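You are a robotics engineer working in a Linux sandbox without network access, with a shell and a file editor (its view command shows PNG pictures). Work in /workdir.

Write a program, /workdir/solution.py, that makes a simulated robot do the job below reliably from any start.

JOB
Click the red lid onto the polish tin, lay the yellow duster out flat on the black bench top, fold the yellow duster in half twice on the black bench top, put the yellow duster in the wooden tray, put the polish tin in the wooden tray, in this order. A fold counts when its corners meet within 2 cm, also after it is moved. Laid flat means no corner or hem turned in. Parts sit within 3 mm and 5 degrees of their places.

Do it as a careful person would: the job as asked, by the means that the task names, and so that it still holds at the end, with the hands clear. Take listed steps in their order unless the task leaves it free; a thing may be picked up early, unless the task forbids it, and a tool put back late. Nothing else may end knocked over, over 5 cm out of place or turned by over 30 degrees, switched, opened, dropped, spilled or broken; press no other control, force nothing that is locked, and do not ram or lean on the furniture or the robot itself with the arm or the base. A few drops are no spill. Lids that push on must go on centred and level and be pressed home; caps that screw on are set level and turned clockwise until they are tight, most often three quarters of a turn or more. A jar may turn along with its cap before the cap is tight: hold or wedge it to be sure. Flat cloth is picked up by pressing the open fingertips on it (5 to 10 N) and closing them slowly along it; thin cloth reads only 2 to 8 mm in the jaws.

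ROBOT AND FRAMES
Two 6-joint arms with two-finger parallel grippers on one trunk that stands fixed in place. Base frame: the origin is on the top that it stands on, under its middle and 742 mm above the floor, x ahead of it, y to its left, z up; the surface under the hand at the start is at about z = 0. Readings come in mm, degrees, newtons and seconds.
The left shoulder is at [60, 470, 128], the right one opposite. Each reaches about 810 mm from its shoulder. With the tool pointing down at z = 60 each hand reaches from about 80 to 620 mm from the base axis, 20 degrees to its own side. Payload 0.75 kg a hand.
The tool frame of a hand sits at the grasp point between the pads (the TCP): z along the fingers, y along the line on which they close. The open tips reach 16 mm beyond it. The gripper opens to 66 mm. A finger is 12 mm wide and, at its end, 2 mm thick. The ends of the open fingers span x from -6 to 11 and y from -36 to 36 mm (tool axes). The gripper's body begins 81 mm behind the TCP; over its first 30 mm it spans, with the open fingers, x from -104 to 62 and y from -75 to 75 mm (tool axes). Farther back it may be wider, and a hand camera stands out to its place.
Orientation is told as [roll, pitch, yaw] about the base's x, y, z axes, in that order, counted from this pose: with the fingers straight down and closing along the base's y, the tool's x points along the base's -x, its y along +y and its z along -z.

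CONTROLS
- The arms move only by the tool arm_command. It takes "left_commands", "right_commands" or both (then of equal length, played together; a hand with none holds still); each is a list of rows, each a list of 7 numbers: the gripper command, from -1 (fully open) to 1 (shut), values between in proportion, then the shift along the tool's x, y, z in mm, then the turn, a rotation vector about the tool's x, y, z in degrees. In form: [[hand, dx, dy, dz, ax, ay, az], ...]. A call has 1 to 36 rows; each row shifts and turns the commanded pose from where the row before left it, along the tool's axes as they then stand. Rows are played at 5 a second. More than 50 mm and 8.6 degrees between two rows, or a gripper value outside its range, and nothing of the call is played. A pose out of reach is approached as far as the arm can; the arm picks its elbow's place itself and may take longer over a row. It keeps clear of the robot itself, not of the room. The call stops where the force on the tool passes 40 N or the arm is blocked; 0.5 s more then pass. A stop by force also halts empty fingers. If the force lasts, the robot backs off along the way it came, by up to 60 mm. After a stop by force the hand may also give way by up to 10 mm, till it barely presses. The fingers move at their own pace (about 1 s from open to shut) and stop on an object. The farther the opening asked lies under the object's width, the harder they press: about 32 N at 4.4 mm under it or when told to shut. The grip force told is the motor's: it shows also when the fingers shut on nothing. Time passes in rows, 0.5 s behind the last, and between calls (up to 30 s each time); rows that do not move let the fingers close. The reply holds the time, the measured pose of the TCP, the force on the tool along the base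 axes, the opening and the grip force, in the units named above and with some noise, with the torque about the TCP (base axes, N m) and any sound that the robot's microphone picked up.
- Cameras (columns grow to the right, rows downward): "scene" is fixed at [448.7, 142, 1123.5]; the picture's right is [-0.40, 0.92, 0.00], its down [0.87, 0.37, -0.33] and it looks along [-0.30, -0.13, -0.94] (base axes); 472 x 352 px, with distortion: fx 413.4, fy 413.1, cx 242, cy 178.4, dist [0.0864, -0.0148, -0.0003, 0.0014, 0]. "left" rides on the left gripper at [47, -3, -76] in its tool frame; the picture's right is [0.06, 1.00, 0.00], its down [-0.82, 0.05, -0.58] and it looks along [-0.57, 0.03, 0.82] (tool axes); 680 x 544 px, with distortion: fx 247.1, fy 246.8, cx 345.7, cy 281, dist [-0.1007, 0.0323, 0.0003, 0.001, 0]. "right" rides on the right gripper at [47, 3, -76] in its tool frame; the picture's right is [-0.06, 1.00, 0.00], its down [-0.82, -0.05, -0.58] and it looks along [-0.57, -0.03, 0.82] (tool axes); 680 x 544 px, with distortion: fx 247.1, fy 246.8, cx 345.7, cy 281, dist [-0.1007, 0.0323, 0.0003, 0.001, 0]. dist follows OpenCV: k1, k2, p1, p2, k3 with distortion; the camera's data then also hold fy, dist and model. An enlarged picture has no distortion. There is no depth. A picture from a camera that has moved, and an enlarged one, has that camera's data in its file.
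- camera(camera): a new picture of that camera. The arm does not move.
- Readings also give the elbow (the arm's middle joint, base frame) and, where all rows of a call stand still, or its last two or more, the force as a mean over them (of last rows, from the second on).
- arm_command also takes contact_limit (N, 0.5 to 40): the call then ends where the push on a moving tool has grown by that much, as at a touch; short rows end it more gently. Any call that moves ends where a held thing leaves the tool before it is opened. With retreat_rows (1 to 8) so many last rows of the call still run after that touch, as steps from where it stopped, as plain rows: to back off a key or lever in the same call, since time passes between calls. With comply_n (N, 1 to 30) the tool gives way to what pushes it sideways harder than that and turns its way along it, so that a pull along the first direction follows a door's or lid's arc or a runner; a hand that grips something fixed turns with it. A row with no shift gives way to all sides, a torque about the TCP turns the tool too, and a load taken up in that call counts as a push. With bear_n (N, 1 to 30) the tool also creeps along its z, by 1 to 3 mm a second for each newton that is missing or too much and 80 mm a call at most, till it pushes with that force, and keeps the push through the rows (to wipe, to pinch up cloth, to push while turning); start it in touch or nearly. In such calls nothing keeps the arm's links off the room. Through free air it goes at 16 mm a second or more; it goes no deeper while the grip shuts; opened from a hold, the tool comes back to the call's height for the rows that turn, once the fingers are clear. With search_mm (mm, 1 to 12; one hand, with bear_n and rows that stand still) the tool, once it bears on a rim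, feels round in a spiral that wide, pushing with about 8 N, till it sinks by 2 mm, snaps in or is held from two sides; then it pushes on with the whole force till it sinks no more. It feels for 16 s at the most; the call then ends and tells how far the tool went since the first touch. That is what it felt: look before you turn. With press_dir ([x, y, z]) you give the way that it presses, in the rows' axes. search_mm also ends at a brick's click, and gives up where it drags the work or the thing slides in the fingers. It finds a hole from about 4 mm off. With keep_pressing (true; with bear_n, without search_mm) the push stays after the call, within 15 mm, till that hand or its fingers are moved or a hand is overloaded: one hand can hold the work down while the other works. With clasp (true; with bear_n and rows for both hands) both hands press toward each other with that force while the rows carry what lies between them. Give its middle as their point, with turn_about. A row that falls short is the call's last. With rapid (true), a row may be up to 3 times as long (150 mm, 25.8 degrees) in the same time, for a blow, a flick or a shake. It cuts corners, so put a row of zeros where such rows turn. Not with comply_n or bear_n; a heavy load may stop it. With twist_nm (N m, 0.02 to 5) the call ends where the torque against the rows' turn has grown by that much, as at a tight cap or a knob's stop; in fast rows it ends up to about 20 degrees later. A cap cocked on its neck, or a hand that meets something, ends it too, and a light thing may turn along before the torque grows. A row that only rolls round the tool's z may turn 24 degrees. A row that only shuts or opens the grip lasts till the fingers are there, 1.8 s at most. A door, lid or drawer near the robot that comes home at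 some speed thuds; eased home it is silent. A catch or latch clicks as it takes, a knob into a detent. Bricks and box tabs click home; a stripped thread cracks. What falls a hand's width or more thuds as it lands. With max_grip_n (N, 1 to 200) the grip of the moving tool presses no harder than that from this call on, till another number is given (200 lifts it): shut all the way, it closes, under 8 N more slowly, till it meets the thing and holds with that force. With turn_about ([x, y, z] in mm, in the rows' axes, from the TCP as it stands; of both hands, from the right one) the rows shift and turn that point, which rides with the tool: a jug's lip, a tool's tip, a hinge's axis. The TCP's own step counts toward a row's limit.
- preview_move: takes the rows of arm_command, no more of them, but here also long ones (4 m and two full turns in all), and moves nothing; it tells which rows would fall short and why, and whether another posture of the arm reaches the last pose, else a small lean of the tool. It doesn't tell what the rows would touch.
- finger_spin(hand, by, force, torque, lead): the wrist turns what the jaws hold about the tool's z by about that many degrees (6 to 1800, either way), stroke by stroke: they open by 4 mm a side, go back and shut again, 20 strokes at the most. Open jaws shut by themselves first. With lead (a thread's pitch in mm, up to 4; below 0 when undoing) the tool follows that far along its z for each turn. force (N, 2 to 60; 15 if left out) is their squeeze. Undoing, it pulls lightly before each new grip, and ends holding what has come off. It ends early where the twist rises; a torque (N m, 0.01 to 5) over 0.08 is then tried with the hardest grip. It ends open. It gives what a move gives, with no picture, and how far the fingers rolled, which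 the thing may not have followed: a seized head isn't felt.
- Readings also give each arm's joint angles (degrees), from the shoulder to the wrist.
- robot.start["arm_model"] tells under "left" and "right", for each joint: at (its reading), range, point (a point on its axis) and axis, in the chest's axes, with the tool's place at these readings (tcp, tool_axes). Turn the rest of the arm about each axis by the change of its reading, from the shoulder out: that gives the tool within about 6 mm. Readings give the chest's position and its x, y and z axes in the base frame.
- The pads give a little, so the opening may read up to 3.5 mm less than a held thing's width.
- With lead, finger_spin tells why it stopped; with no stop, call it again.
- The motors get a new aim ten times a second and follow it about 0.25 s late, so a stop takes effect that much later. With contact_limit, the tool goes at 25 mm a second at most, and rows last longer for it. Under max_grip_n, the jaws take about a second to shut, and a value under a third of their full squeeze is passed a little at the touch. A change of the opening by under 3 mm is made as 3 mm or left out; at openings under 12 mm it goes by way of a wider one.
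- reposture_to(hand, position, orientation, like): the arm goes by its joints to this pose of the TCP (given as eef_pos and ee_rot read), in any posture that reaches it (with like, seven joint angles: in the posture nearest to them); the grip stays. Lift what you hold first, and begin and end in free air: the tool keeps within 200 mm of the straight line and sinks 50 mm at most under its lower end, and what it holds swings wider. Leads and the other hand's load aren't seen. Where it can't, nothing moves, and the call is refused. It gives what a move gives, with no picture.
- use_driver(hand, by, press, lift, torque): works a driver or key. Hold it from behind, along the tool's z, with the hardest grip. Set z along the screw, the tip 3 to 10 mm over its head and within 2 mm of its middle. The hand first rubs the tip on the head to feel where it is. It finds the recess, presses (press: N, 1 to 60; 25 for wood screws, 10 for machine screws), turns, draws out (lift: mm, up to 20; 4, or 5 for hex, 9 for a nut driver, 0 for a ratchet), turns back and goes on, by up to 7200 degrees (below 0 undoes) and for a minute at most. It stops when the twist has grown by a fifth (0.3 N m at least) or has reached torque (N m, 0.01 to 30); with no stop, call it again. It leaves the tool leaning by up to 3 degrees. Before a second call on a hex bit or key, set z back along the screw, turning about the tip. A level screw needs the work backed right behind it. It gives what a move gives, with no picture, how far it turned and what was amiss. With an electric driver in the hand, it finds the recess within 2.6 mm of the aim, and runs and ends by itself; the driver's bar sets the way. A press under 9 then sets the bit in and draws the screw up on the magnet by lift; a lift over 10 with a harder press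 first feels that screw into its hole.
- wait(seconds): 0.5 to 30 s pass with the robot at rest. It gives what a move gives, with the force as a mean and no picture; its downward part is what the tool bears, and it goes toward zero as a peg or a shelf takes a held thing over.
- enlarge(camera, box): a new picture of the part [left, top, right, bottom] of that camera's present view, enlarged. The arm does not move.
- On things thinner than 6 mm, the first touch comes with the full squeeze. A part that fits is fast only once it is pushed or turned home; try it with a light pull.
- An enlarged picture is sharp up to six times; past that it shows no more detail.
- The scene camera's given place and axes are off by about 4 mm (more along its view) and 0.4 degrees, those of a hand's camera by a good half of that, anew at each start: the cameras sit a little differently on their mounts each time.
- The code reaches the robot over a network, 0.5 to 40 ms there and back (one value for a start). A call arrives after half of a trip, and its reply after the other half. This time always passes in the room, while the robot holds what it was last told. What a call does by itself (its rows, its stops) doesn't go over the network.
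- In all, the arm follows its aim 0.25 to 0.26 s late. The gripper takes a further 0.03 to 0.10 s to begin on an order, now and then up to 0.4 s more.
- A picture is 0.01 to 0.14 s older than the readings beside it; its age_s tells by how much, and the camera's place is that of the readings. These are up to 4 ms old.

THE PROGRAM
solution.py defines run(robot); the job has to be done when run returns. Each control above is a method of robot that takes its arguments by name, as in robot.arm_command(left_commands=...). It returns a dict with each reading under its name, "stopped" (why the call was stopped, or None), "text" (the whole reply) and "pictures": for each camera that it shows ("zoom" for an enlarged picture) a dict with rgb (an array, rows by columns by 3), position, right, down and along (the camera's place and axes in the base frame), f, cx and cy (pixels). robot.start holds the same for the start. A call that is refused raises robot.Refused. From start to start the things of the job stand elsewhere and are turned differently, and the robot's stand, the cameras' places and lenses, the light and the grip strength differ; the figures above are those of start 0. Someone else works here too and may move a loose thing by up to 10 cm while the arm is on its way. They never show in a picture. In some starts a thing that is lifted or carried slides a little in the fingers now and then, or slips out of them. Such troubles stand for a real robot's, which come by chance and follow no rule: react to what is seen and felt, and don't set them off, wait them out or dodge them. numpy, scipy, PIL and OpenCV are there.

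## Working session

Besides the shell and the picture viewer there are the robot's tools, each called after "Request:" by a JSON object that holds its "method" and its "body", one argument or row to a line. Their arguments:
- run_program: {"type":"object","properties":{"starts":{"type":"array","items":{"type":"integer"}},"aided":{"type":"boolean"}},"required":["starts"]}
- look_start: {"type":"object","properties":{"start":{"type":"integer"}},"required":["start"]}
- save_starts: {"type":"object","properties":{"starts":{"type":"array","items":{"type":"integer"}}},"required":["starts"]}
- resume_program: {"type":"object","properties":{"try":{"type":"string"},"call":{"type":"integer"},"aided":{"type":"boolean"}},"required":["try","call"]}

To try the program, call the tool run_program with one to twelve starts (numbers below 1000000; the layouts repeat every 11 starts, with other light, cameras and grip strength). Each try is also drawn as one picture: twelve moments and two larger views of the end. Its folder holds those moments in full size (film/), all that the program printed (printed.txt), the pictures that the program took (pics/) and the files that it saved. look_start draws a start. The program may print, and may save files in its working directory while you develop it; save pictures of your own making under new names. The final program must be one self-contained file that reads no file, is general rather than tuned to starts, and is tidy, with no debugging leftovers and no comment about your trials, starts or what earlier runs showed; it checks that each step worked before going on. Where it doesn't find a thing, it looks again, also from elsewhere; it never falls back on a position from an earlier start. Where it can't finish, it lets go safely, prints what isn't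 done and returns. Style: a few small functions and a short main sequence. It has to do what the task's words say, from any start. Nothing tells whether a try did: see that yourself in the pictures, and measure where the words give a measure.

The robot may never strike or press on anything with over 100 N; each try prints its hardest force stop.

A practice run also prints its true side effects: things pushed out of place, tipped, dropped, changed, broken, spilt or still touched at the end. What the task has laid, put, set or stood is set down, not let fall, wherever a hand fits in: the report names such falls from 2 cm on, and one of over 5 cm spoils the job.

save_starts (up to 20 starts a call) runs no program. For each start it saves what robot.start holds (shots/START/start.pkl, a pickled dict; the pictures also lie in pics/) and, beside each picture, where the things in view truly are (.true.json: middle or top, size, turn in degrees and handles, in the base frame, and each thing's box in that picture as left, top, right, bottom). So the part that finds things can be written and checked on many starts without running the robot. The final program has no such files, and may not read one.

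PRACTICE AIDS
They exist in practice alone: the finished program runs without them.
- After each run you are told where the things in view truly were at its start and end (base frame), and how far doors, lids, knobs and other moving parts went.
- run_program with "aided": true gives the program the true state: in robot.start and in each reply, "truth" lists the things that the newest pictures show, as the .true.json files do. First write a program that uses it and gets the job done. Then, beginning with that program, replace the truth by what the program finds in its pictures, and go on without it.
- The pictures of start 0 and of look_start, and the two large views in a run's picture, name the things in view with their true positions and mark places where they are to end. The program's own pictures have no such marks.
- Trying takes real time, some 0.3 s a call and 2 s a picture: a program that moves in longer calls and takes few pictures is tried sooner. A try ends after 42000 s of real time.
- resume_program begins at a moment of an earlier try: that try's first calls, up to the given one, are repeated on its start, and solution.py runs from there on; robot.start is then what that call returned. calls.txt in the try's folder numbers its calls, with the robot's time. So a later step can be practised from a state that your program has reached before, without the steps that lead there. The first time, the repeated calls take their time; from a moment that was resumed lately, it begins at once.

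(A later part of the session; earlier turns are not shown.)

View /workdir/v/a.png

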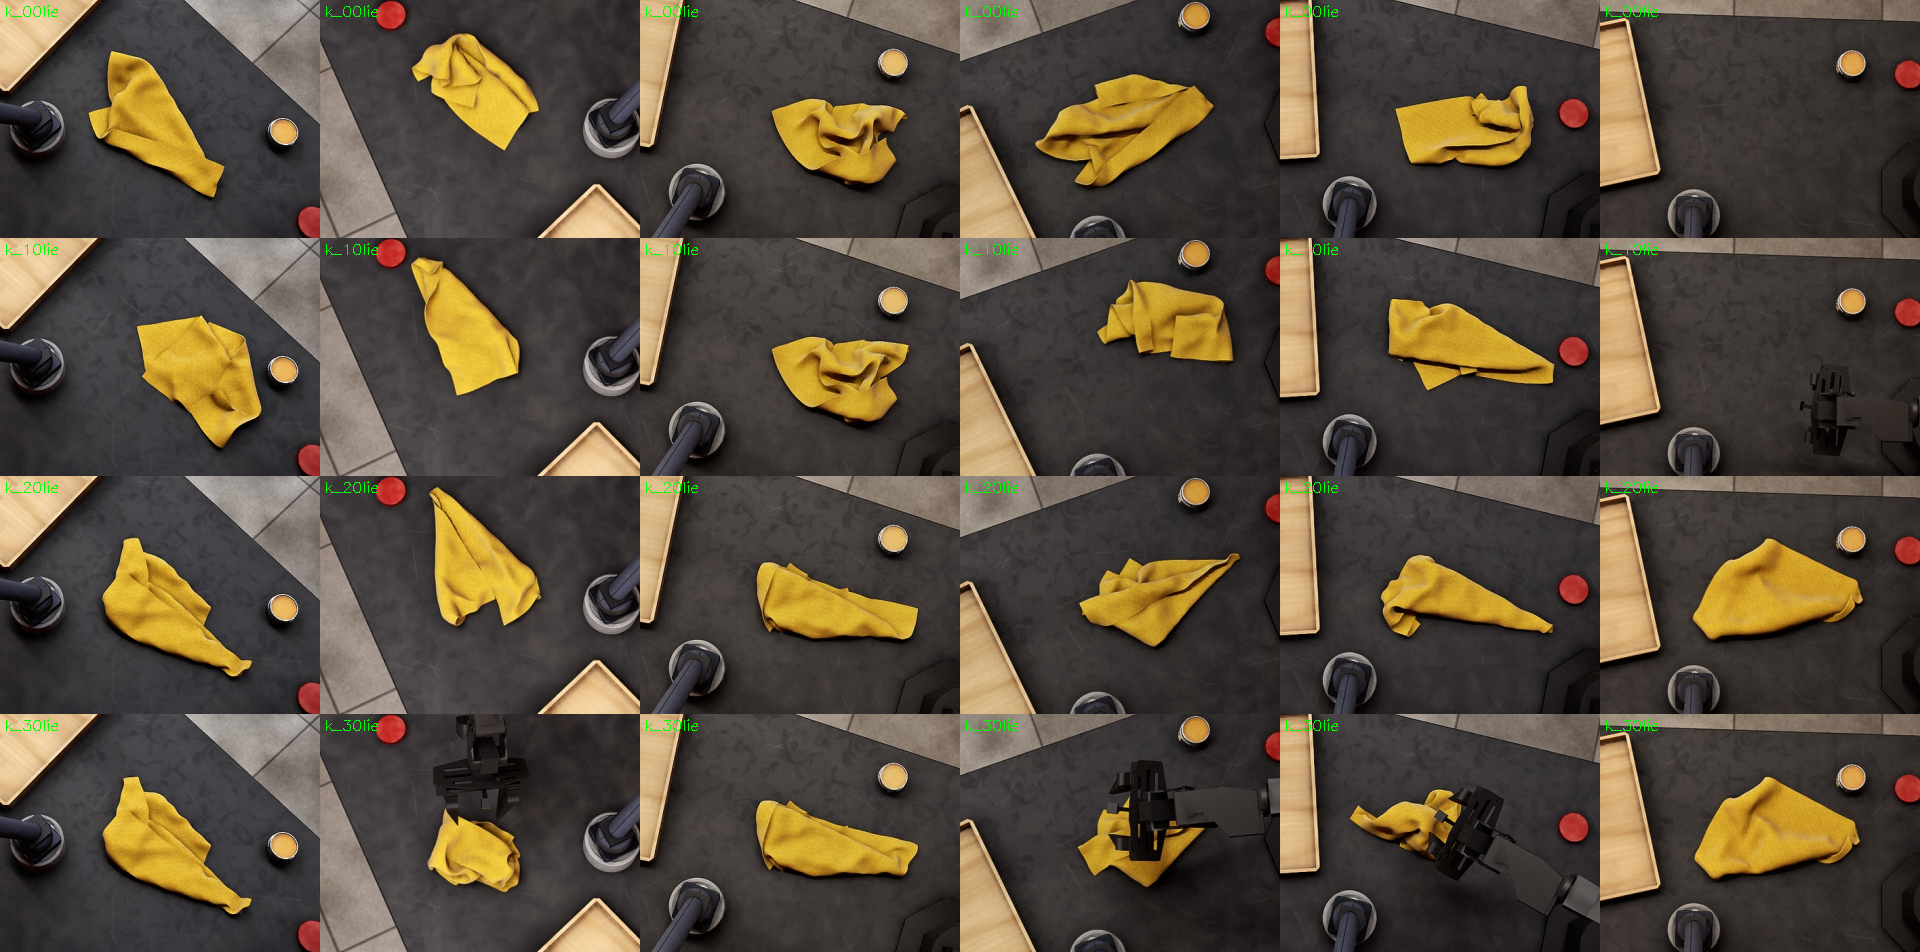

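```bash
cd /workdir && ls && ls src dev runs && wc -l src/*.py dev/*.py && cat src/a_geometry.py
```

```text
__pycache__
build.sh
dev
pics
runs
shots
solution.py
src
start0
v
dev:
ba.py
caltest.py
camerr.py
devlib.py
e1.py
e2.py
e3.py
e4.py
e5.py
fake.py
fit.py
fr.py
lib0.py
mont.py
o1.py
o2.py
o3.py

runs:
002_start1
003_start0
004_start0
005_start0
006_start0
006_start3
006_start7
007_start1
007_start10
007_start12
007_start16
007_start31
007_start5
008_start1
008_start10
008_start12
008_start16
008_start31
008_start5

src:
a_geometry.py
b_calib.py
c_rig.py
d_setup.py
  197 src/a_geometry.py
  124 src/b_calib.py
  122 src/c_rig.py
   30 src/d_setup.py
   96 dev/ba.py
   19 dev/caltest.py
   15 dev/camerr.py
   28 dev/devlib.py
   26 dev/e1.py
   21 dev/e2.py
   15 dev/e3.py
   41 dev/e4.py
   45 dev/e5.py
   28 dev/fake.py
   17 dev/fit.py
   14 dev/fr.py
  108 dev/lib0.py
   18 dev/mont.py
   15 dev/o1.py
    9 dev/o2.py
   23 dev/o3.py
 1011 total
"""Close the polish tin, lay the duster out, fold it twice and put both in the tray.

Lengths are in mm, angles in degrees and places in the base frame, with the bench top at z = 0.
A pose is a pair (point, rotation matrix) of a hand's tool.
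"""
import cv2
import numpy as np
from scipy.optimize import least_squares
from scipy.spatial.transform import Rotation

HANDS = ("left", "right")
SHOULDER = {"left": np.array([60.0, 470, 128]), "right": np.array([60.0, -470, 128])}
UPPER_ARM, FOREARM, TOOL = np.array([60.0, 0, 300]), np.array([0.0, 0, 300]), 200.0
JOINT_LOW, JOINT_HIGH = (-170, -100, 18, -170, -100, -170), (170, 68, 174, 170, 123, 170)
X, Y, Z = np.eye(3)
FINGERS_DOWN = np.diag([-1.0, 1, -1])
FLANGE = np.array([[0.0, 0, 1], [0, 1, 0], [-1, 0, 0]])
TIP = 16.0  # the fingertips reach this far beyond the tool point
WIDEST = 66.0


class Trouble(Exception):
    """A step cannot be finished."""


# ---------------------------------------------------------------- geometry

def vec(*values):
    return np.array(values, float)


def norm(v):
    return np.linalg.norm(v, axis=-1)


def unit(v):
    return v / norm(v)[..., None]


def at(point, z):
    """The point's place on the bench, at height z."""
    return vec(point[0], point[1], z)


def turn(rotation_vector):
    return cv2.Rodrigues(np.radians(np.asarray(rotation_vector, float)))[0]


def turn_between(a, b):
    """Rotation vector from orientation a to b, in the axes of a."""
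    return Rotation.from_matrix(a.T @ b).as_rotvec(degrees=True)


def bearing(v):
    return np.degrees(np.arctan2(v[1], v[0]))


def heading(angle):
    return turn(angle * Z) @ X


def wrap(angle):
    return (angle + 180) % 360 - 180


def aim(yaw, tilt=0.0, toward=None):
    """Fingers down with the camera looking along `yaw`, then leaned to point `toward` a bearing."""
    toward = yaw if toward is None else toward
    return turn(-tilt * heading(toward + 90)) @ turn(yaw * Z) @ FINGERS_DOWN


def outward(hand, point):
    return bearing(at(point, 0) - SHOULDER[hand])


def other(hand):
    return "left" if hand == "right" else "right"


def forward(hand, q):
    """Tool pose for the six joint angles."""
    waist = turn(q[0] * Z)
    fore = waist @ turn((q[1] + q[2]) * Y)
    wrist = SHOULDER[hand] + waist @ turn(q[1] * Y) @ UPPER_ARM + fore @ FOREARM
    rot = fore @ turn(-90 * Y) @ turn(q[3] * X) @ turn(q[4] * Y) @ turn(q[5] * X) @ FLANGE
    return wrist + TOOL * rot[:, 2], rot


def inverse(hand, point, rot, roll=0.0):
    """Joint angles for a tool pose, in the wrist posture whose forearm roll is nearest to `roll`."""
    wrist = point - TOOL * rot[:, 2] - SHOULDER[hand]
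    reach, upper, lower = norm(wrist[:2]), norm(UPPER_ARM), norm(FOREARM)
    spread = (upper ** 2 + wrist @ wrist - lower ** 2) / (2 * upper * norm(wrist))
    lean = np.arctan2(reach, wrist[2]) - np.arccos(np.clip(spread, -1, 1))
    fore = np.degrees(np.arctan2(reach - upper * np.sin(lean), wrist[2] - upper * np.cos(lean)))
    shoulder = np.degrees(lean - np.arctan2(UPPER_ARM[0], UPPER_ARM[2]))
    w = (turn(bearing(wrist) * Z) @ turn((fore - 90) * Y)).T @ rot @ FLANGE.T
    a, c = np.degrees(np.arctan2(w[1, 0], -w[2, 0])), np.degrees(np.arctan2(w[0, 1], w[0, 2]))
    b = np.degrees(np.arccos(np.clip(w[0, 0], -1, 1)))
    if abs(wrap(a - roll)) > 90:
        a, b, c = wrap(a + 180), -b, wrap(c + 180)
    return vec(bearing(wrist), shoulder, fore - shoulder, a, b, c)


def reachable(hand, point, rot):
    q = inverse(hand, point, rot)
    return bool(np.all(q > JOINT_LOW) and np.all(q < JOINT_HIGH))


# ---------------------------------------------------------------- pictures

def lens(picture):
    matrix = np.array([[picture["f"], 0, picture["cx"]], [0, picture.get("fy", picture["f"]), picture["cy"]], [0, 0, 1]])
    return matrix, np.asarray(picture.get("dist", np.zeros(5)), float)


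def camera_axes(picture):
    return np.column_stack([picture["right"], picture["down"], picture["along"]])


def placed(picture, position, axes):
    return {**picture, "position": position, "right": axes[:, 0], "down": axes[:, 1], "along": axes[:, 2]}


def project(picture, points):
    """Pixels of points; those beside or behind the camera fall far outside the picture."""
    local = (np.reshape(points, (-1, 3)) - picture["position"]) @ camera_axes(picture)
    matrix, (k1, k2, p1, p2, k3) = lens(picture)
    ahead = local[:, 2] > 0.4 * norm(local)
    x, y = (local[:, :2] / np.where(ahead, local[:, 2], 1)[:, None]).T
    r2 = x * x + y * y
    k = 1 + r2 * (k1 + r2 * (k2 + r2 * k3))
    bent = np.column_stack([x * k + 2 * p1 * x * y + p2 * (r2 + 2 * x * x), y * k + p1 * (r2 + 2 * y * y) + 2 * p2 * x * y])
    return np.where(ahead[:, None], bent * matrix.diagonal()[:2] + matrix[:2, 2], -1e4)


def rays(picture, pixels):
    pixels = np.reshape(pixels, (-1, 1, 2)).astype(float)
    flat = cv2.undistortPointsIter(pixels, *lens(picture), None, None, (3, 40, 1e-6))[:, 0]
    return unit(np.column_stack([flat, np.ones(len(flat))]) @ camera_axes(picture).T)


def on_level(picture, pixels, z=0.0):
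    """Where the pixels' rays meet the level plane at height z."""
    ways = rays(picture, pixels)
    return picture["position"] + ways * ((z - picture["position"][2]) / np.minimum(ways[:, 2:], -1e-3))


class Map:
    """A square grid on the bench, into which pictures are drawn as seen from straight above."""

    def __init__(self, middle, half, step):
        self.origin, self.step = np.asarray(middle[:2]) - half, step
        self.size = int(2 * half / step)
        self.places = self.place(np.stack(np.meshgrid(range(self.size), range(self.size)), -1))

    def place(self, cells, z=0.0):
        flat = self.origin + np.asarray(cells, float) * self.step
        return np.concatenate([flat, np.full_like(flat[..., :1], z)], -1)

    def cell(self, points):
        return (np.asarray(points)[..., :2] - self.origin) / self.step

    def draw(self, picture, *layers, z=0.0):
        pixels = project(picture, self.places + z * Z).reshape(self.size, self.size, 2).astype(np.float32)
        return [cv2.remap(layer, pixels, None, cv2.INTER_LINEAR) for layer in layers]


def blur(image, sigma):
    return cv2.GaussianBlur(np.asarray(image, np.float32), (0, 0), sigma)


def disc(radius):
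    return cv2.getStructuringElement(cv2.MORPH_ELLIPSE, (2 * int(radius) + 1,) * 2)


def patches(mask, least=1):
    """The connected parts of a mask with at least so many pixels, the largest first."""
    count, labels, stats, _ = cv2.connectedComponentsWithStats(mask.astype(np.uint8))
    return [labels == i for i in sorted(range(1, count), key=lambda i: -stats[i, 4]) if stats[i, 4] >= least]


def outline(mask):
    contours = cv2.findContours(mask.astype(np.uint8), cv2.RETR_EXTERNAL, cv2.CHAIN_APPROX_NONE)[0]
    return max(contours, key=len)[:, 0].astype(float)


def past_fingers(picture):
    """Mask of the pixels that the open fingers leave free; all of them for the scene camera."""
    height, width = picture["rgb"].shape[:2]
    if picture["camera"] == "scene":
        return np.ones((height, width), np.uint8)
    rim = [(-1.8, -1.6), (1.8, -1.6), (1.8, -0.12), (1.1, -0.1), (0.3, -0.31), (0.24, -0.08), (0.55, 0.82), (0.68, 1.3),
           (-0.68, 1.3), (-0.57, 0.82), (-0.24, -0.08), (-0.29, -0.31), (-1.15, -0.14), (-1.8, -0.15)]
    matrix = lens(picture)[0]
    return cv2.fillPoly(np.zeros((height, width), np.uint8), [np.int32(rim * matrix.diagonal()[:2] + matrix[:2, 2])], 1)
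```

```bash
cd /workdir && cat src/b_calib.py src/c_rig.py src/d_setup.py
```

```text
# ---------------------------------------------------------------- calibration

class Calibration:
    """What lies between the readings and the truth: joint zeros, sag, arm bases and camera mounts."""

    ARM = vec(1.5, 1, 1.5, 4, 3, 2, 0.5, 0.5, 0.5, 10, 10, 10, 0.5, 0.5, 1.5, 1.5, 1.5, 0.2, 0.2, 0.2)
    SCENE = vec(4, 4, 6, 0.4, 0.4, 0.4)
    COUNT = 2 * len(ARM) + len(SCENE)

    def __init__(self, values=None):
        self.values = np.zeros(self.COUNT) if values is None else values
        left, right, scene = np.split(self.values * np.r_[self.ARM, self.ARM, self.SCENE], [len(self.ARM), 2 * len(self.ARM)])
        self.arm = {hand: np.split(errors, [6, 9, 12, 14]) for hand, errors in zip(HANDS, (left, right))}
        self.mount = {"scene": scene, **{hand: self.arm[hand][4] for hand in HANDS}}

    def joint_error(self, hand, q):
        zeros, sag = self.arm[hand][:2]
        upper, fore, tool = np.sin(np.radians([q[1] + 11, q[1] + q[2], q[1] + q[2] + q[4]]))
        return zeros + vec(0, sag[0] * (upper + fore), sag[1] * fore, 0, sag[2] * tool, 0)

    def true_pose(self, hand, q):
        """Where the tool is when its joints read q."""
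        point, rot = forward(hand, q + self.joint_error(hand, q))
        shift, lean = self.arm[hand][2], turn([*self.arm[hand][3], 0])
        return SHOULDER[hand] + shift + lean @ (point - SHOULDER[hand]), lean @ rot

    def joints_for(self, hand, point, rot, roll=0.0):
        """What the joints must read for the tool to be at this pose."""
        shift, lean = self.arm[hand][2], turn([*self.arm[hand][3], 0])
        q = inverse(hand, SHOULDER[hand] + lean.T @ (point - shift - SHOULDER[hand]), lean.T @ rot, roll)
        return q - self.joint_error(hand, q)

    def correct(self, picture):
        """The picture with its camera's true place and axes."""
        camera, (position, axes) = picture["camera"], picture["mount"]
        position, axes = position + self.mount[camera][:3], turn(self.mount[camera][3:]) @ axes
        if camera == "scene":
            return placed(picture, position, axes)
        point, rot = self.true_pose(camera, picture["joints"])
        return placed(picture, point + rot @ position, rot @ axes)


def bench_grain(picture, grid):
    """The bench top's faint scratches and smudges on the grid, and the mask of where they show."""
    rgb = blur(picture["rgb"], 0.7)
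    top = rgb.max(2)
    plain = (top - rgb.min(2) < 0.4 * top + 4) & (top > 12) & (top < 170)
    shade, seen = grid.draw(picture, np.log(rgb.mean(2) + 5), plain * np.float32(past_fingers(picture)))
    sharp = norm(grid.places - picture["position"]) ** 2 < 3.5 * picture["position"][2] * picture["f"]
    smooth = cv2.morphologyEx(shade, cv2.MORPH_GRADIENT, disc(2)) < 0.3
    parts = patches(cv2.erode(np.uint8((seen > 0.99) & sharp & smooth), disc(2)), 1500)
    mask = np.float32(sum(parts, np.zeros(shade.shape)))

    def mean(image, sigma):
        return blur(image * mask, sigma) / (blur(mask, sigma) + 1e-6)

    grain = (mean(shade, 0.9) - mean(shade, 5)) * mask
    return np.clip(grain / np.sqrt(mean(grain ** 2, 10) + 0.004 ** 2), -3, 3), mask


def match_grain(first, second, search, half=16):
    """Rows (x1, y1, x2, y2) of grid cells that show the same spot in two views."""
    (grain, mask), (target, target_mask) = first, second
    size = (2 * half + 1,) * 2
    shared = (cv2.blur(mask, size) > 0.85) & (cv2.blur(target_mask, size) > 0.5)
    energy = np.pad(cv2.boxFilter(target ** 2, -1, size, normalize=False), search + half) + 100
    grain, target, pairs = np.pad(grain, search + half), np.pad(target, search + half), []
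    for y, x in np.argwhere(shared[::16, ::16]) * 16 + search + half:
        patch = grain[y - half:y + half + 1, x - half:x + half + 1]
        window = target[y - half - search:y + half + search + 1, x - half - search:x + half + search + 1]
        score = cv2.matchTemplate(window, patch, cv2.TM_CCORR)
        score /= np.sqrt((patch ** 2).sum() * energy[y - search:y + search + 1, x - search:x + search + 1] + 1e-6)
        v, u = np.unravel_index(score.argmax(), score.shape)
        if score[v, u] > 0.4 and 0 < min(u, v) and max(u, v) < 2 * search:
            fine = [(a - c) / (2 * (a - 2 * b + c)) for a, b, c in (score[v, u - 1:u + 2], score[v - 1:v + 2, u])]
            pairs.append(vec(x, y, x + u - search + fine[0], y + v - search + fine[1]) - search - half)
    if len(pairs) >= 6:
        pairs = np.array(pairs)
        warp, good = cv2.estimateAffine2D(pairs[:, :2].copy(), pairs[:, 2:].copy(), ransacReprojThreshold=2.5)
        if warp is not None and good.sum() >= 6 and np.abs(warp[:, :2] - np.eye(2)).max() < 0.3:
            return pairs[good[:, 0] > 0]
    return np.zeros((0, 4))


def shared_spots(pictures, grid, search):
    """For each spot of the bench that two pictures share: both their numbers and rays (camera axes)."""
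    grains = [bench_grain(picture, grid) for picture in pictures]
    numbers, ways = [np.zeros((0, 2), int)], [np.zeros((0, 2, 3))]
    for i, j in zip(*np.triu_indices(len(pictures), 1)):
        pairs = match_grain(grains[i], grains[j], search)
        pairs = pairs[::1 + len(pairs) // 40]
        numbers.append(np.tile((i, j), (len(pairs), 1)))
        ways.append(np.stack([(grid.place(cells) - pictures[k]["position"]) @ camera_axes(pictures[k])
                              for k, cells in ((i, pairs[:, :2]), (j, pairs[:, 2:]))], 1))
    return np.concatenate(numbers), np.concatenate(ways)


def fit_calibration(pictures, middle):
    """The calibration under which all pictures agree on the bench, and how many spots each camera shares."""
    calibration, grid = Calibration(), Map(middle, 330, 1.5)
    heights = vec(*(picture["position"][2] for picture in pictures))
    postures = [(picture["camera"], picture["joints"]) for picture in pictures if picture["camera"] in HANDS]
    read = np.array([forward(*posture)[0] for posture in postures])

    def gaps(trial):
        views = [trial.correct(picture) for picture in pictures]
        origin = np.array([view["position"] for view in views])[numbers]
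        way = np.einsum("nkij,nkj->nki", np.array([camera_axes(view) for view in views])[numbers], ways)
        spot = origin[..., :2] - way[..., :2] * origin[..., 2:] / way[..., 2:]
        return (spot[:, 0] - spot[:, 1]) * (heights[numbers] / origin[..., 2]).mean(1, keepdims=True)

    def misfit(values, scale):
        trial = Calibration(values)
        gap = gaps(trial)
        drift = np.array([trial.true_pose(*posture)[0] for posture in postures]) - read
        return np.r_[(0.5 * gap / np.sqrt(1 + norm(gap)[:, None] / scale)).ravel(), drift.ravel() / 10, values]

    for search in (44, 24, 8):
        numbers, ways = shared_spots([calibration.correct(picture) for picture in pictures], grid, search)
        calibration = Calibration(least_squares(misfit, calibration.values, args=(search / 16,), max_nfev=12).x)
    agreeing = [pictures[k]["camera"] for k in numbers[norm(gaps(calibration)) < 2].ravel()]
    return calibration, {camera: agreeing.count(camera) for camera in (*HANDS, "scene")}


# ---------------------------------------------------------------- the robot

class Rig:
    """The two arms and three cameras, moved and read in true coordinates."""

    PLAY = vec(0.3, 0.45, 0.5, 0.35, 0.4, 0.5)  # how far friction keeps each joint behind its command

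    def __init__(self, robot):
        self.robot, self.reading, self.calibration = robot, dict(robot.start), Calibration()
        self.command = {hand: self.joints(hand) for hand in HANDS}
        self.opening = {hand: WIDEST if self.width(hand) > 60 else 0.0 for hand in HANDS}
        self.scene = self.tagged("scene", robot.start["pictures"].get("scene") or robot.camera(camera="scene")["pictures"]["scene"])

    def read_pose(self, hand):
        rot = Rotation.from_euler("xyz", self.reading[hand + "_ee_rot"], degrees=True).as_matrix() @ FINGERS_DOWN
        return vec(*self.reading[hand + "_eef_pos"]), rot

    def joints(self, hand):
        roll = self.reading[hand + "_joint angles"][4] * (-1 if hand == "left" else 1)
        return inverse(hand, *self.read_pose(hand), roll)

    def pose(self, hand):
        return self.calibration.true_pose(hand, self.joints(hand))

    def width(self, hand):
        return self.reading[hand + "_gripper_width"]

    def tagged(self, camera, picture):
        point, rot = (np.zeros(3), np.eye(3)) if camera == "scene" else self.read_pose(camera)
        mount = rot.T @ (picture["position"] - point), rot.T @ camera_axes(picture)
        joints = None if camera == "scene" else self.joints(camera)
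        return self.calibration.correct({**picture, "camera": camera, "mount": mount, "joints": joints})

    def look(self, camera):
        reply = self.robot.camera(camera=camera)
        self.reading.update(reply)
        picture = self.tagged(camera, reply["pictures"][camera])
        if camera == "scene":
            self.scene = picture
        return picture

    def look_at(self, middle, half):
        """The scene camera's enlarged picture of a square of the bench."""
        scene = self.calibration.correct(self.scene)
        pixels = project(scene, [middle + half * heading(angle) for angle in range(0, 360, 45)])
        size = vec(*scene["rgb"].shape[1::-1])
        low = np.clip(pixels.min(0), 0, size - 24)
        box = [int(v) for v in (*low, *np.clip(pixels.max(0), low + 24, size))]
        return self.tagged("scene", self.robot.enlarge(camera="scene", box=box)["pictures"]["zoom"])

    def play(self, tracks, rest=0, **options):
        """Send each hand along its track of (joint angles, opening), one entry a row. True if nothing stopped it."""
        rows, ends = {}, {}
        for hand, track in tracks.items():
            before, rows[hand] = self.joints(hand), []
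            lag, (point, rot) = self.command[hand] - before, forward(hand, self.command[hand])
            for q, opening in track:
                lag, before = np.clip(lag + 4 * wrap(q - before), -self.PLAY, self.PLAY), q
                to_point, to_rot = forward(hand, q + lag)
                rows[hand].append([float(v) for v in (1 - 2 * opening / WIDEST, *rot.T @ (to_point - point), *turn_between(rot, to_rot))])
                point, rot = to_point, to_rot
            rows[hand] += [rows[hand][-1][:1] + [0] * 6] * rest
            ends[hand], self.opening[hand] = before + lag, track[-1][1]
        finished = self.send(rows, **options)
        for hand in tracks:
            lag = np.clip(wrap(ends[hand] - self.joints(hand)), -self.PLAY, self.PLAY)
            self.command[hand] = self.joints(hand) + lag * finished
        return finished

    def send(self, rows, **options):
        steps = np.concatenate(list(rows.values()))
        if norm(steps[:, 1:4]).max() > 49.5 or norm(steps[:, 4:]).max() > 8.5:
            options["rapid"] = True
        for first in range(0, len(next(iter(rows.values()))), 36):
            self.reading.update(self.robot.arm_command(**{hand + "_commands": r[first:first + 36] for hand, r in rows.items()}, **options))
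            if self.reading["stopped"]:
                return False
        return True

    def move(self, paths, pace=45.0, ease=False, rest=0, **options):
        """Move hands together in straight lines through their poses, at `pace` mm a row. A third entry sets the opening."""
        now = {hand: (*self.pose(hand), self.opening[hand]) for hand in paths}
        tracks = {hand: [(self.joints(hand), None)] for hand in paths}
        for goals in zip(*paths.values()):
            goals = {hand: (*goal, now[hand][2])[:3] for hand, goal in zip(paths, goals)}
            twist = {hand: turn_between(now[hand][1], goals[hand][1]) for hand in paths}
            length = max(max(norm(goals[hand][0] - now[hand][0]) / pace, norm(twist[hand]) / max(pace / 4, 6)) for hand in paths)
            shares = np.linspace(0, 1, int(np.ceil(length * (1.3 if ease else 1) + 1e-6)) + 1)[1:]
            for share in shares - np.sin(2 * np.pi * shares) / 10 if ease else shares:
                for hand, (point, rot, _) in now.items():
                    pose = point + share * (goals[hand][0] - point), rot @ turn(share * twist[hand])
                    tracks[hand].append((self.calibration.joints_for(hand, *pose, tracks[hand][-1][0][3]), goals[hand][2]))
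            now = goals
        return self.play({hand: track[1:] for hand, track in tracks.items()}, rest, **options)

    def swing(self, goals, pace=70.0, rest=0):
        """Move hands together to their poses by turning each joint evenly, for long ways through free air."""
        starts = {hand: self.joints(hand) for hand in goals}
        ends = {hand: self.calibration.joints_for(hand, *goal[:2]) for hand, goal in goals.items()}
        length = 1.0
        for hand in goals:
            poses = [forward(hand, q) for q in np.linspace(starts[hand], ends[hand], 9)]
            for (a, rot_a), (b, rot_b) in zip(poses, poses[1:]):
                length = max(length, 8 * norm(b - a) / pace, 32 * norm(turn_between(rot_a, rot_b)) / pace)
        shares = np.linspace(0, 1, int(np.ceil(length)) + 2)[1:]
        shares -= np.sin(2 * np.pi * shares) / 16
        return self.play({hand: [(starts[hand] + share * (ends[hand] - starts[hand]), (*goal, self.opening[hand])[2]) for share in shares]
                          for hand, goal in goals.items()}, rest)

    def settle(self, goals, within=2.0, tries=3):
        """Correct the hands' poses till they are within so many mm of their goals."""
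        for _ in range(tries):
            off = {hand: [goal] for hand, goal in goals.items() if norm(self.pose(hand)[0] - goal[0]) > within}
            if off:
                self.move(off)

    def grip(self, openings, **options):
        """Set the fingers' openings and wait for them."""
        self.opening.update(openings)
        return self.send({hand: [[1 - 2 * opening / WIDEST] + [0] * 6] for hand, opening in openings.items()}, **options)


# ---------------------------------------------------------------- getting ready

def side(hand):
    return 1 if hand == "left" else -1


def parked(hand):
    return vec(320, 470 * side(hand), 230), aim(0), WIDEST


def calibrate(rig, near):
    """Look at the free part of the bench, on the near hand's side, from many postures and with all cameras."""
    s, far = side(near), other(near)
    tours = {near: [(300, 320, 230, 0, 0, 0), (260, 220, 150, -70, 0, 0), (290, 80, 150, -60, 0, 0), (260, 60, 280, 0, 25, 0),
                    (210, 130, 160, 0, 45, 0), (230, 170, 170, 30, 35, 70), (240, 200, 150, 70, 0, 0), (280, 260, 200, 20, -20, 20)],
             far: [(270, -60, 250, 0, 10, 0), (260, 0, 150, -60, 0, 0), (250, 20, 170, -20, 35, -50), (250, 130, 150, 0, 40, 0),
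                   (250, 60, 280, 20, 35, 0), (250, 20, 150, 60, 10, 0), (290, -20, 190, 30, 30, 50)]}
    pictures = []
    rig.swing({hand: parked(hand) for hand in HANDS})
    pictures += [rig.look_at(vec(x, y * s, 0), 130) for x, y in ((250, 30), (250, 250), (120, 150))]
    for hand, tour in tours.items():
        for x, y, z, yaw, tilt, toward in tour:
            point = vec(x, y * s, z)
            rig.swing({hand: (point, aim(outward(hand, point) - s * yaw, tilt, outward(hand, point) - s * toward))}, rest=2)
            pictures.append(rig.look(hand))
        rig.swing({hand: parked(hand)})
    rig.calibration, shared = fit_calibration(pictures, vec(220, 130 * s))
    return pictures, shared
```

```bash
cd /workdir && cat dev/devlib.py dev/e5.py dev/fake.py dev/mont.py build.sh
```

```text
import pickle, time, os, json
np.set_printoptions(precision=1, suppress=True, linewidth=200)
T0 = time.time()
def log(*a):
    with open('log.txt', 'a') as f: print(*a, file=f)
def truth(rig, name):
    return [x for x in rig.reading['truth'] if x['name'] == name and ('centre' in x or 'bench' in name)][0]
def corners(rig): return np.array(truth(rig, 'yellow duster')['own_corners'])
def show(rig, tag, hands=HANDS):
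    for h in hands:
        p, R = rig.pose(h)
        log(f"{tag} t={rig.reading['time_s']} real={time.time()-T0:.0f} {h} p={p} z={np.round(R[:,2],2).tolist()} F={rig.reading[h+'_ft_force']} w={rig.width(h)} q={rig.joints(h)} {rig.reading['stopped'] or ''}")
def dust(rig, tag=''):
    d = truth(rig, 'yellow duster'); log('   duster', tag, np.int32(d['own_corners']).tolist(), 'open', d['lies_open'], 'top', d['top_z'])
KEEP = {}
def keep(name, pic):
    KEEP[name] = pic; pickle.dump(pic, open(f'k_{name}.pkl', 'wb')); cv2.imwrite(f'k_{name}.png', pic['rgb'][..., ::-1]); return pic
def start_no(): return int(os.getcwd().split('start')[-1].split('_')[0])
def do_cal(rig, near):
    pics, shared = calibrate(rig, near); pickle.dump((pics, rig.calibration.values), open('cal.pkl', 'wb')); log('cal', shared, rig.calibration.arm, rig.calibration.mount['scene'])
def load_cal(rig, run):
    rig.calibration = Calibration(pickle.load(open(f'/workdir/runs/{run}/cal.pkl', 'rb'))[1])
def cal_or_load(rig, near):
    import glob
    f = sorted(glob.glob(f'/workdir/runs/*_start{start_no()}/cal.pkl'))
    f = [x for x in f if int(x.split('/')[3][:3]) >= 7]
    if f: rig.calibration = Calibration(pickle.load(open(f[-1], 'rb'))[1]); rig.swing({hand: parked(hand) for hand in HANDS})
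    else: do_cal(rig, near)
def pinch(rig, hand, point, rot, opening, mode):
    p = at(point, 18*-rot[2, 2] + 6*abs(rot[2, 0]))
    rig.move({hand: [(p + 20*Z, rot, opening)]}, ease=True); rig.settle({hand: (p + 20*Z, rot)}, 3, 1); log('  hover err', rig.pose(hand)[0] - p - 20*Z)
    if mode == 0:
        rig.move({hand: [(p + 4*Z, rot)]}, pace=12); show(rig, 'down', [hand])
        g = 1 - 2*opening/WIDEST
        rig.send({hand: [[g]+[0]*6]*2 + [[1]+[0]*6]}, bear_n=6); rig.opening[hand] = 0; rig.command[hand] = rig.joints(hand)
    else:
        rig.move({hand: [(p + 3*Z, rot), (p - 4*Z, rot)]}, pace=10); show(rig, 'down', [hand])
        rig.grip({hand: 0})
    show(rig, 'shut', [hand])
def run(robot):
    rig = Rig(robot); near, far = 'right', 'left'; n = start_no(); rng = np.random.default_rng(n)
    cal_or_load(rig, near); rig.look('scene')
    c = vec(*truth(rig, 'yellow duster')['centre']); g = vec(max(c[0], -175), min(c[1], -115), 0)
    R = aim(20, 20, 150)
    rig.swing({near: (vec(60, -220, 200), aim(20)), far: (vec(330, 190, 330), aim(-100, 50, -100))})
    rig.move({near: [(at(g, 130) + 40*X, R), (at(g, 36), R)]}, pace=35); show(rig, 'heap', [near])
    rig.grip({near: 0}); show(rig, 'shut', [near])
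    rig.move({near: [(at(g, 150) + 40*X, R), (vec(0, -190, 350), aim(20, 10, 110)), (vec(190, -10, 340), aim(20, 25, 72))]}, rest=2)
    rig.move({near: [(vec(190, -10, 280), aim(20, 20, 72)), (vec(190, -270, 50), aim(20, 0))]}, pace=35); rig.grip({near: WIDEST})
    for it in range(3):
        p, R = rig.pose(near)
        rig.move({near: [(at(p, 150), R), (vec(250, -450, 230), aim(0))]}, pace=70)
        rig.look('scene'); dust(rig, 'lying'); keep(f'{it}0lie', rig.look_at(vec(200, -130, 0), 240)); C = corners(rig); c = at(truth(rig, 'yellow duster')['centre'], 0)
        k = (norm(C - c) - 10*C[:, 2]).argmax(); inward = unit(c - at(C[k], 0))
        ang = (0, 90, 45)[(it + n) % 3]; mode = int(rng.integers(2)); opening = (30, 40, 35)[(it + n) % 3]
        g = C[k] + (22, 14, 18)[(it + n) % 3]*inward
        yaw = bearing(inward) + ang; yaw -= 180*round((yaw - outward(near, g))/180); log('PINCH', k, g, 'ang', ang, 'mode', mode)
        R = aim(yaw)
        rig.swing({near: (at(g, 100), R)}, rest=1); keep(f'{it}1pre', rig.look(near))
        pinch(rig, near, g, R, opening, mode); keep(f'{it}2shut', rig.look(near))
        hold = vec(230, -220, 395); az = outward(near, hold)
        rig.move({near: [(at(g, 150), R), (hold, aim(az - 90, 8, az))]}, pace=40, rest=3); show(rig, 'hang', [near])
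        if rig.width(near) < 0.5: rig.grip({near: WIDEST}); log('MISSED'); continue
        for i, dy in enumerate((-90, -30, 30, 90)):
            if i: rig.swing({near: (hold, aim(az + dy, 8, az))}, pace=60, rest=1)
            pic = keep(f'{it}3spin{i}', rig.look(far)); dust(rig, f'spin{i}')
            pickle.dump((corners(rig), rig.pose(near)), open(f't_{it}3spin{i}.pkl', 'wb'))
        y0 = (90, 0, -90)[it]
        rig.move({near: [(vec(190, 0, 375), aim(az + y0, 30, 74)), (vec(190, -30, 300), aim(az + y0, 20, 74)), (vec(200, -260, 90), aim(az + y0)), (vec(200, -330, 40), aim(az + y0))]}, pace=35)
        rig.look('scene'); dust(rig, 'kite'); rig.grip({near: WIDEST})
    p, R = rig.pose(near)
    rig.move({near: [(at(p, 150), R), (vec(250, -450, 230), aim(0))]}, pace=70)
    rig.look('scene'); dust(rig, 'lying'); keep(f'30lie', rig.look_at(vec(200, -130, 0), 240))
"""dry run: an ideal arm without physics, to catch coding errors and poses out of reach"""
import pickle, sys, os, runpy, numpy as np, json
os.makedirs('/tmp/dry_start%s'%sys.argv[1],exist_ok=True); os.chdir('/tmp/dry_start%s'%sys.argv[1]); open('log.txt','w')
S=runpy.run_path('/workdir/solution.py'); G=S['run'].__globals__; globals().update({k:v for k,v in G.items() if not k.startswith('__')})
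class Fake:
    class Refused(Exception): pass
    def __init__(s,n):
        s.start=pickle.load(open(f'/workdir/shots/{n}/start.pkl','rb')); s.start['truth']=json.load(open(f'/workdir/shots/{n}/pics/000_scene.true.json'))['things']
        s.r=dict(s.start); s.P={h:(vec(*s.r[h+'_eef_pos']),Rotation.from_euler('xyz',s.r[h+'_ee_rot'],degrees=True).as_matrix()@FINGERS_DOWN) for h in HANDS}; s.q={h:inverse(h,*s.P[h]) for h in HANDS}; s.n=0
    def arm_command(s,rapid=False,**k):
        s.n+=1
        for h in HANDS:
            rows=k.get(h+'_commands')
            if not rows: continue
            assert len(rows)<=36; p,R=s.P[h]
            for r in rows:
                assert norm(vec(*r[1:4]))<=(150 if rapid else 50) and norm(vec(*r[4:]))<=(25.8 if rapid else 8.6),r
                p=p+R@r[1:4]; R=R@turn(r[4:]); q=inverse(h,p,R,s.q[h][3])
                if p[0]>0 and np.any(q<vec(*JOINT_LOW)-4) or np.any(q>vec(*JOINT_HIGH)+2) or np.abs(q-s.q[h]).max()>35: print('call',s.n,'t',round(s.r['time_s'],1),h,'LIMIT',p,q)
                s.q[h]=q
            s.P[h]=p,R; n=len(rows); m=-1 if h=='left' else 1
            s.r.update({h+'_eef_pos':p.tolist(),h+'_ee_rot':Rotation.from_matrix(R@FINGERS_DOWN).as_euler('xyz',degrees=True).tolist(),h+'_joint angles':[m*q[0],q[1],0,q[2],m*q[3],q[4],m*q[5]],h+'_gripper_width':max(3,33*(1-rows[-1][0]))})
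        s.r['time_s']+=n*0.2+0.5; return dict(s.r)
    def camera(s,camera): return dict(s.r)
    def wait(s,seconds): s.r['time_s']+=seconds; return dict(s.r)
    def enlarge(s,camera,box): return {'pictures':{'zoom':s.start['pictures'][camera]}}
G['fit_calibration']=lambda *a:(Calibration(),{c:999 for c in ('left','right','scene')})
f=Fake(int(sys.argv[1])); S['run'](f); print('time',f.r['time_s'],'calls',f.n)
import sys, cv2, numpy as np
def mont(files, out, cols=3, w=600, label=True):
    ims=[]
    for f in files:
        im=cv2.imread(f) if isinstance(f,str) else f
        s=w/im.shape[1]; im=cv2.resize(im,None,fx=s,fy=s,interpolation=cv2.INTER_CUBIC if s>1 else cv2.INTER_AREA)[:, :w]
        if im.shape[1]<w: im=cv2.copyMakeBorder(im,0,0,0,w-im.shape[1],0)
        if label and isinstance(f,str): cv2.putText(im,f.split('/')[-1][:-4],(4,16),0,0.5,(0,255,0),1)
        ims.append(im)
    rows=[]
    for a in range(0,len(ims),cols):
        r=ims[a:a+cols]; h=max(i.shape[0] for i in r)
        r=[cv2.copyMakeBorder(i,0,h-i.shape[0],0,0,0) for i in r]
        r+= [np.zeros((h,w,3),np.uint8)]*(cols-len(r))
        rows.append(np.hstack(r))
    cv2.imwrite(out,np.vstack(rows))
if __name__=='__main__':
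    mont(sys.argv[4:],sys.argv[1],int(sys.argv[2]),int(sys.argv[3]))
#!/bin/bash
cd /workdir; cat src/[a-y]_*.py dev/devlib.py "$@" > solution.py; python3 -m py_compile solution.py
```

```bash
cd /workdir && ls runs/008_start1 runs/008_start5; cat runs/008_start1/log.txt | cut -c1-260; python3 dev/mont.py v/a.png 4 480 runs/008_start1/k_?3spin?.png
```

```text
runs/008_start1:
calls.txt
film
film.png
k_00lie.pkl
k_00lie.png
k_01pre.pkl
k_01pre.png
k_02shut.pkl
k_02shut.png
k_03spin0.pkl
k_03spin0.png
k_03spin1.pkl
k_03spin1.png
k_03spin2.pkl
k_03spin2.png
k_03spin3.pkl
k_03spin3.png
k_10lie.pkl
k_10lie.png
k_11pre.pkl
k_11pre.png
k_12shut.pkl
k_12shut.png
k_13spin0.pkl
k_13spin0.png
k_13spin1.pkl
k_13spin1.png
k_13spin2.pkl
k_13spin2.png
k_13spin3.pkl
k_13spin3.png
k_20lie.pkl
k_20lie.png
k_21pre.pkl
k_21pre.png
k_22shut.pkl
k_22shut.png
k_30lie.pkl
k_30lie.png
log.txt
pics
printed.txt
solution.py
t_03spin0.pkl
t_03spin1.pkl
t_03spin2.pkl
t_03spin3.pkl
t_13spin0.pkl
t_13spin1.pkl
t_13spin2.pkl
t_13spin3.pkl

runs/008_start5:
calls.txt
film
film.png
k_00lie.pkl
k_00lie.png
k_01pre.pkl
k_01pre.png
k_02shut.pkl
k_02shut.png
k_03spin0.pkl
k_03spin0.png
k_03spin1.pkl
k_03spin1.png
k_03spin2.pkl
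k_03spin2.png
k_03spin3.pkl
k_03spin3.png
k_10lie.pkl
k_10lie.png
k_11pre.pkl
k_11pre.png
k_12shut.pkl
k_12shut.png
k_13spin0.pkl
k_13spin0.png
k_13spin1.pkl
k_13spin1.png
k_13spin2.pkl
k_13spin2.png
k_13spin3.pkl
k_13spin3.png
k_20lie.pkl
k_20lie.png
k_21pre.pkl
k_21pre.png
k_22shut.pkl
k_22shut.png
k_23spin0.pkl
k_23spin0.png
k_23spin1.pkl
k_23spin1.png
k_23spin2.pkl
k_23spin2.png
k_23spin3.pkl
k_23spin3.png
k_30lie.pkl
k_30lie.png
log.txt
pics
printed.txt
solution.py
t_03spin0.pkl
t_03spin1.pkl
t_03spin2.pkl
t_03spin3.pkl
t_13spin0.pkl
t_13spin1.pkl
t_13spin2.pkl
t_13spin3.pkl
t_23spin0.pkl
t_23spin1.pkl
t_23spin2.pkl
t_23spin3.pkl
heap t=7.1 real=17 right p=[-132.2 -116.8   29.3] z=[-0.28, 0.16, -0.95] F=[-0.3, 1.6, 2.2] w=66.1 q=[110.7  11.3 117.8  23.2  38.2  76.3] 
shut t=12.6 real=68 right p=[-133.  -118.    27.1] z=[-0.28, 0.16, -0.95] F=[1.7, -1.0, 1.5] w=3.6 q=[110.9  11.5 118.   23.2  37.8  76.3] 
   duster lying [[236, -33, 1], [95, -36, 2], [202, -285, 40], [232, -106, 1]] open 0.34 top 44.0
PINCH 0 [228.3 -44.7   1. ] ang 90 mode 0
  hover err [ 0.4 -0.7 -7.3]
down t=27.8 real=176 right p=[228.8 -45.1  23.9] z=[0.0, 0.0, -1.0] F=[0.6, 0.6, 3.5] w=39.8 q=[ 66.7  28.2  89.2   3.9  62.9 -80. ] 
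shut t=29.9 real=202 right p=[229.1 -43.1  19.6] z=[0.01, 0.01, -1.0] F=[2.0, 1.7, 10.3] w=2.0 q=[ 66.7  28.6  89.5   4.   61.7 -80. ] 
hang t=33.3 real=235 right p=[ 227.1 -135.1  266.4] z=[0.09, -0.01, -1.0] F=[-0.6, 0.1, -2.6] w=2.0 q=[  64.3    3.    78.8   -1.1   97.2 -174.7] 
   duster spin0 [[202, -162, 163], [211, -164, 42], [220, -146, 10], [228, -43, 39]] open 0.14 top 264.0
   duster spin1 [[283, -204, 296], [285, -202, 171], [194, -210, 78], [203, -274, 156]] open 0.12 top 393.0
   duster spin2 [[257, -170, 297], [257, -168, 172], [219, -251, 78], [267, -273, 157]] open 0.12 top 394.0
   duster spin3 [[209, -174, 296], [215, -177, 171], [265, -249, 81], [304, -212, 162]] open 0.13 top 395.0
   duster kite [[160, -245, 8], [137, -141, 1], [199, -62, 1], [311, -152, 3]] open 0.38 top 37.0
   duster lying [[160, -244, 8], [137, -141, 1], [199, -62, 1], [311, -151, 3]] open 0.38 top 39.0
PINCH 2 [202.  -79.7   1. ] ang 45 mode 1
  hover err [1.7 0.2 0.9]
down t=55.3 real=365 right p=[203.1 -78.5  17.2] z=[-0.0, 0.0, -1.0] F=[-1.2, -2.5, 13.0] w=35.3 q=[ 68.2  22.3 100.7   4.   57.3 -76.9] 
shut t=56.4 real=372 right p=[204.1 -76.2  17.5] z=[0.01, 0.02, -1.0] F=[-0.5, 0.0, 13.3] w=9.5 q=[ 68.2  22.3 100.7   4.   56.7 -76.9] 
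hang t=62.0 real=405 right p=[ 233.6 -222.8  390.3] z=[0.08, 0.11, -0.99] F=[-3.9, -2.9, -6.6] w=1.7 q=[ 52.9  -6.7  65.2   4.  114.6  87.2] 
   duster spin0 [[257, -256, 37], [199, -138, 124], [251, -223, 370], [252, -207, 96]] open 0.11 top 384.0
   duster spin1 [[287, -215, 37], [154, -212, 123], [252, -206, 376], [243, -198, 97]] open 0.1 top 387.0
   duster spin2 [[248, -162, 34], [206, -287, 120], [235, -194, 376], [221, -198, 95]] open 0.1 top 386.0
   duster spin3 [[217, -169, 33], [274, -276, 118], [222, -204, 374], [221, -210, 96]] open 0.11 top 387.0
   duster kite [[236, -26, 12], [196, -198, 1], [214, -304, 20], [165, -58, 29]] open 0.34 top 40.0
   duster lying [[236, -26, 11], [196, -198, 1], [217, -341, 30], [165, -58, 29]] open 0.35 top 39.0
PINCH 0 [226.3 -45.7  11. ] ang 0 mode 1
  hover err [ 0.4 -3.1 -6.1]
down t=82.6 real=498 right p=[225.  -44.1  19.4] z=[0.0, 0.01, -1.0] F=[0.7, -1.6, 7.5] w=30.0 q=[67.2 28.5 89.7  3.9 62.1  3.1] 
shut t=83.9 real=506 right p=[221.5 -41.4  18.8] z=[0.0, 0.02, -1.0] F=[1.8, 3.1, 6.8] w=0.0 q=[67.5 28.5 89.9  4.3 61.4  3.1] 
hang t=87.9 real=519 right p=[ 226.6 -223.   392.7] z=[0.08, 0.11, -0.99] F=[-0.5, -1.0, -4.3] w=0.0 q=[ 54.1  -7.4  65.4   3.9 114.8  88.5] 
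MISSED
   duster lying [[239, -25, 1], [196, -198, 1], [217, -340, 30], [168, -57, 27]] open 0.36 top 38.0
```

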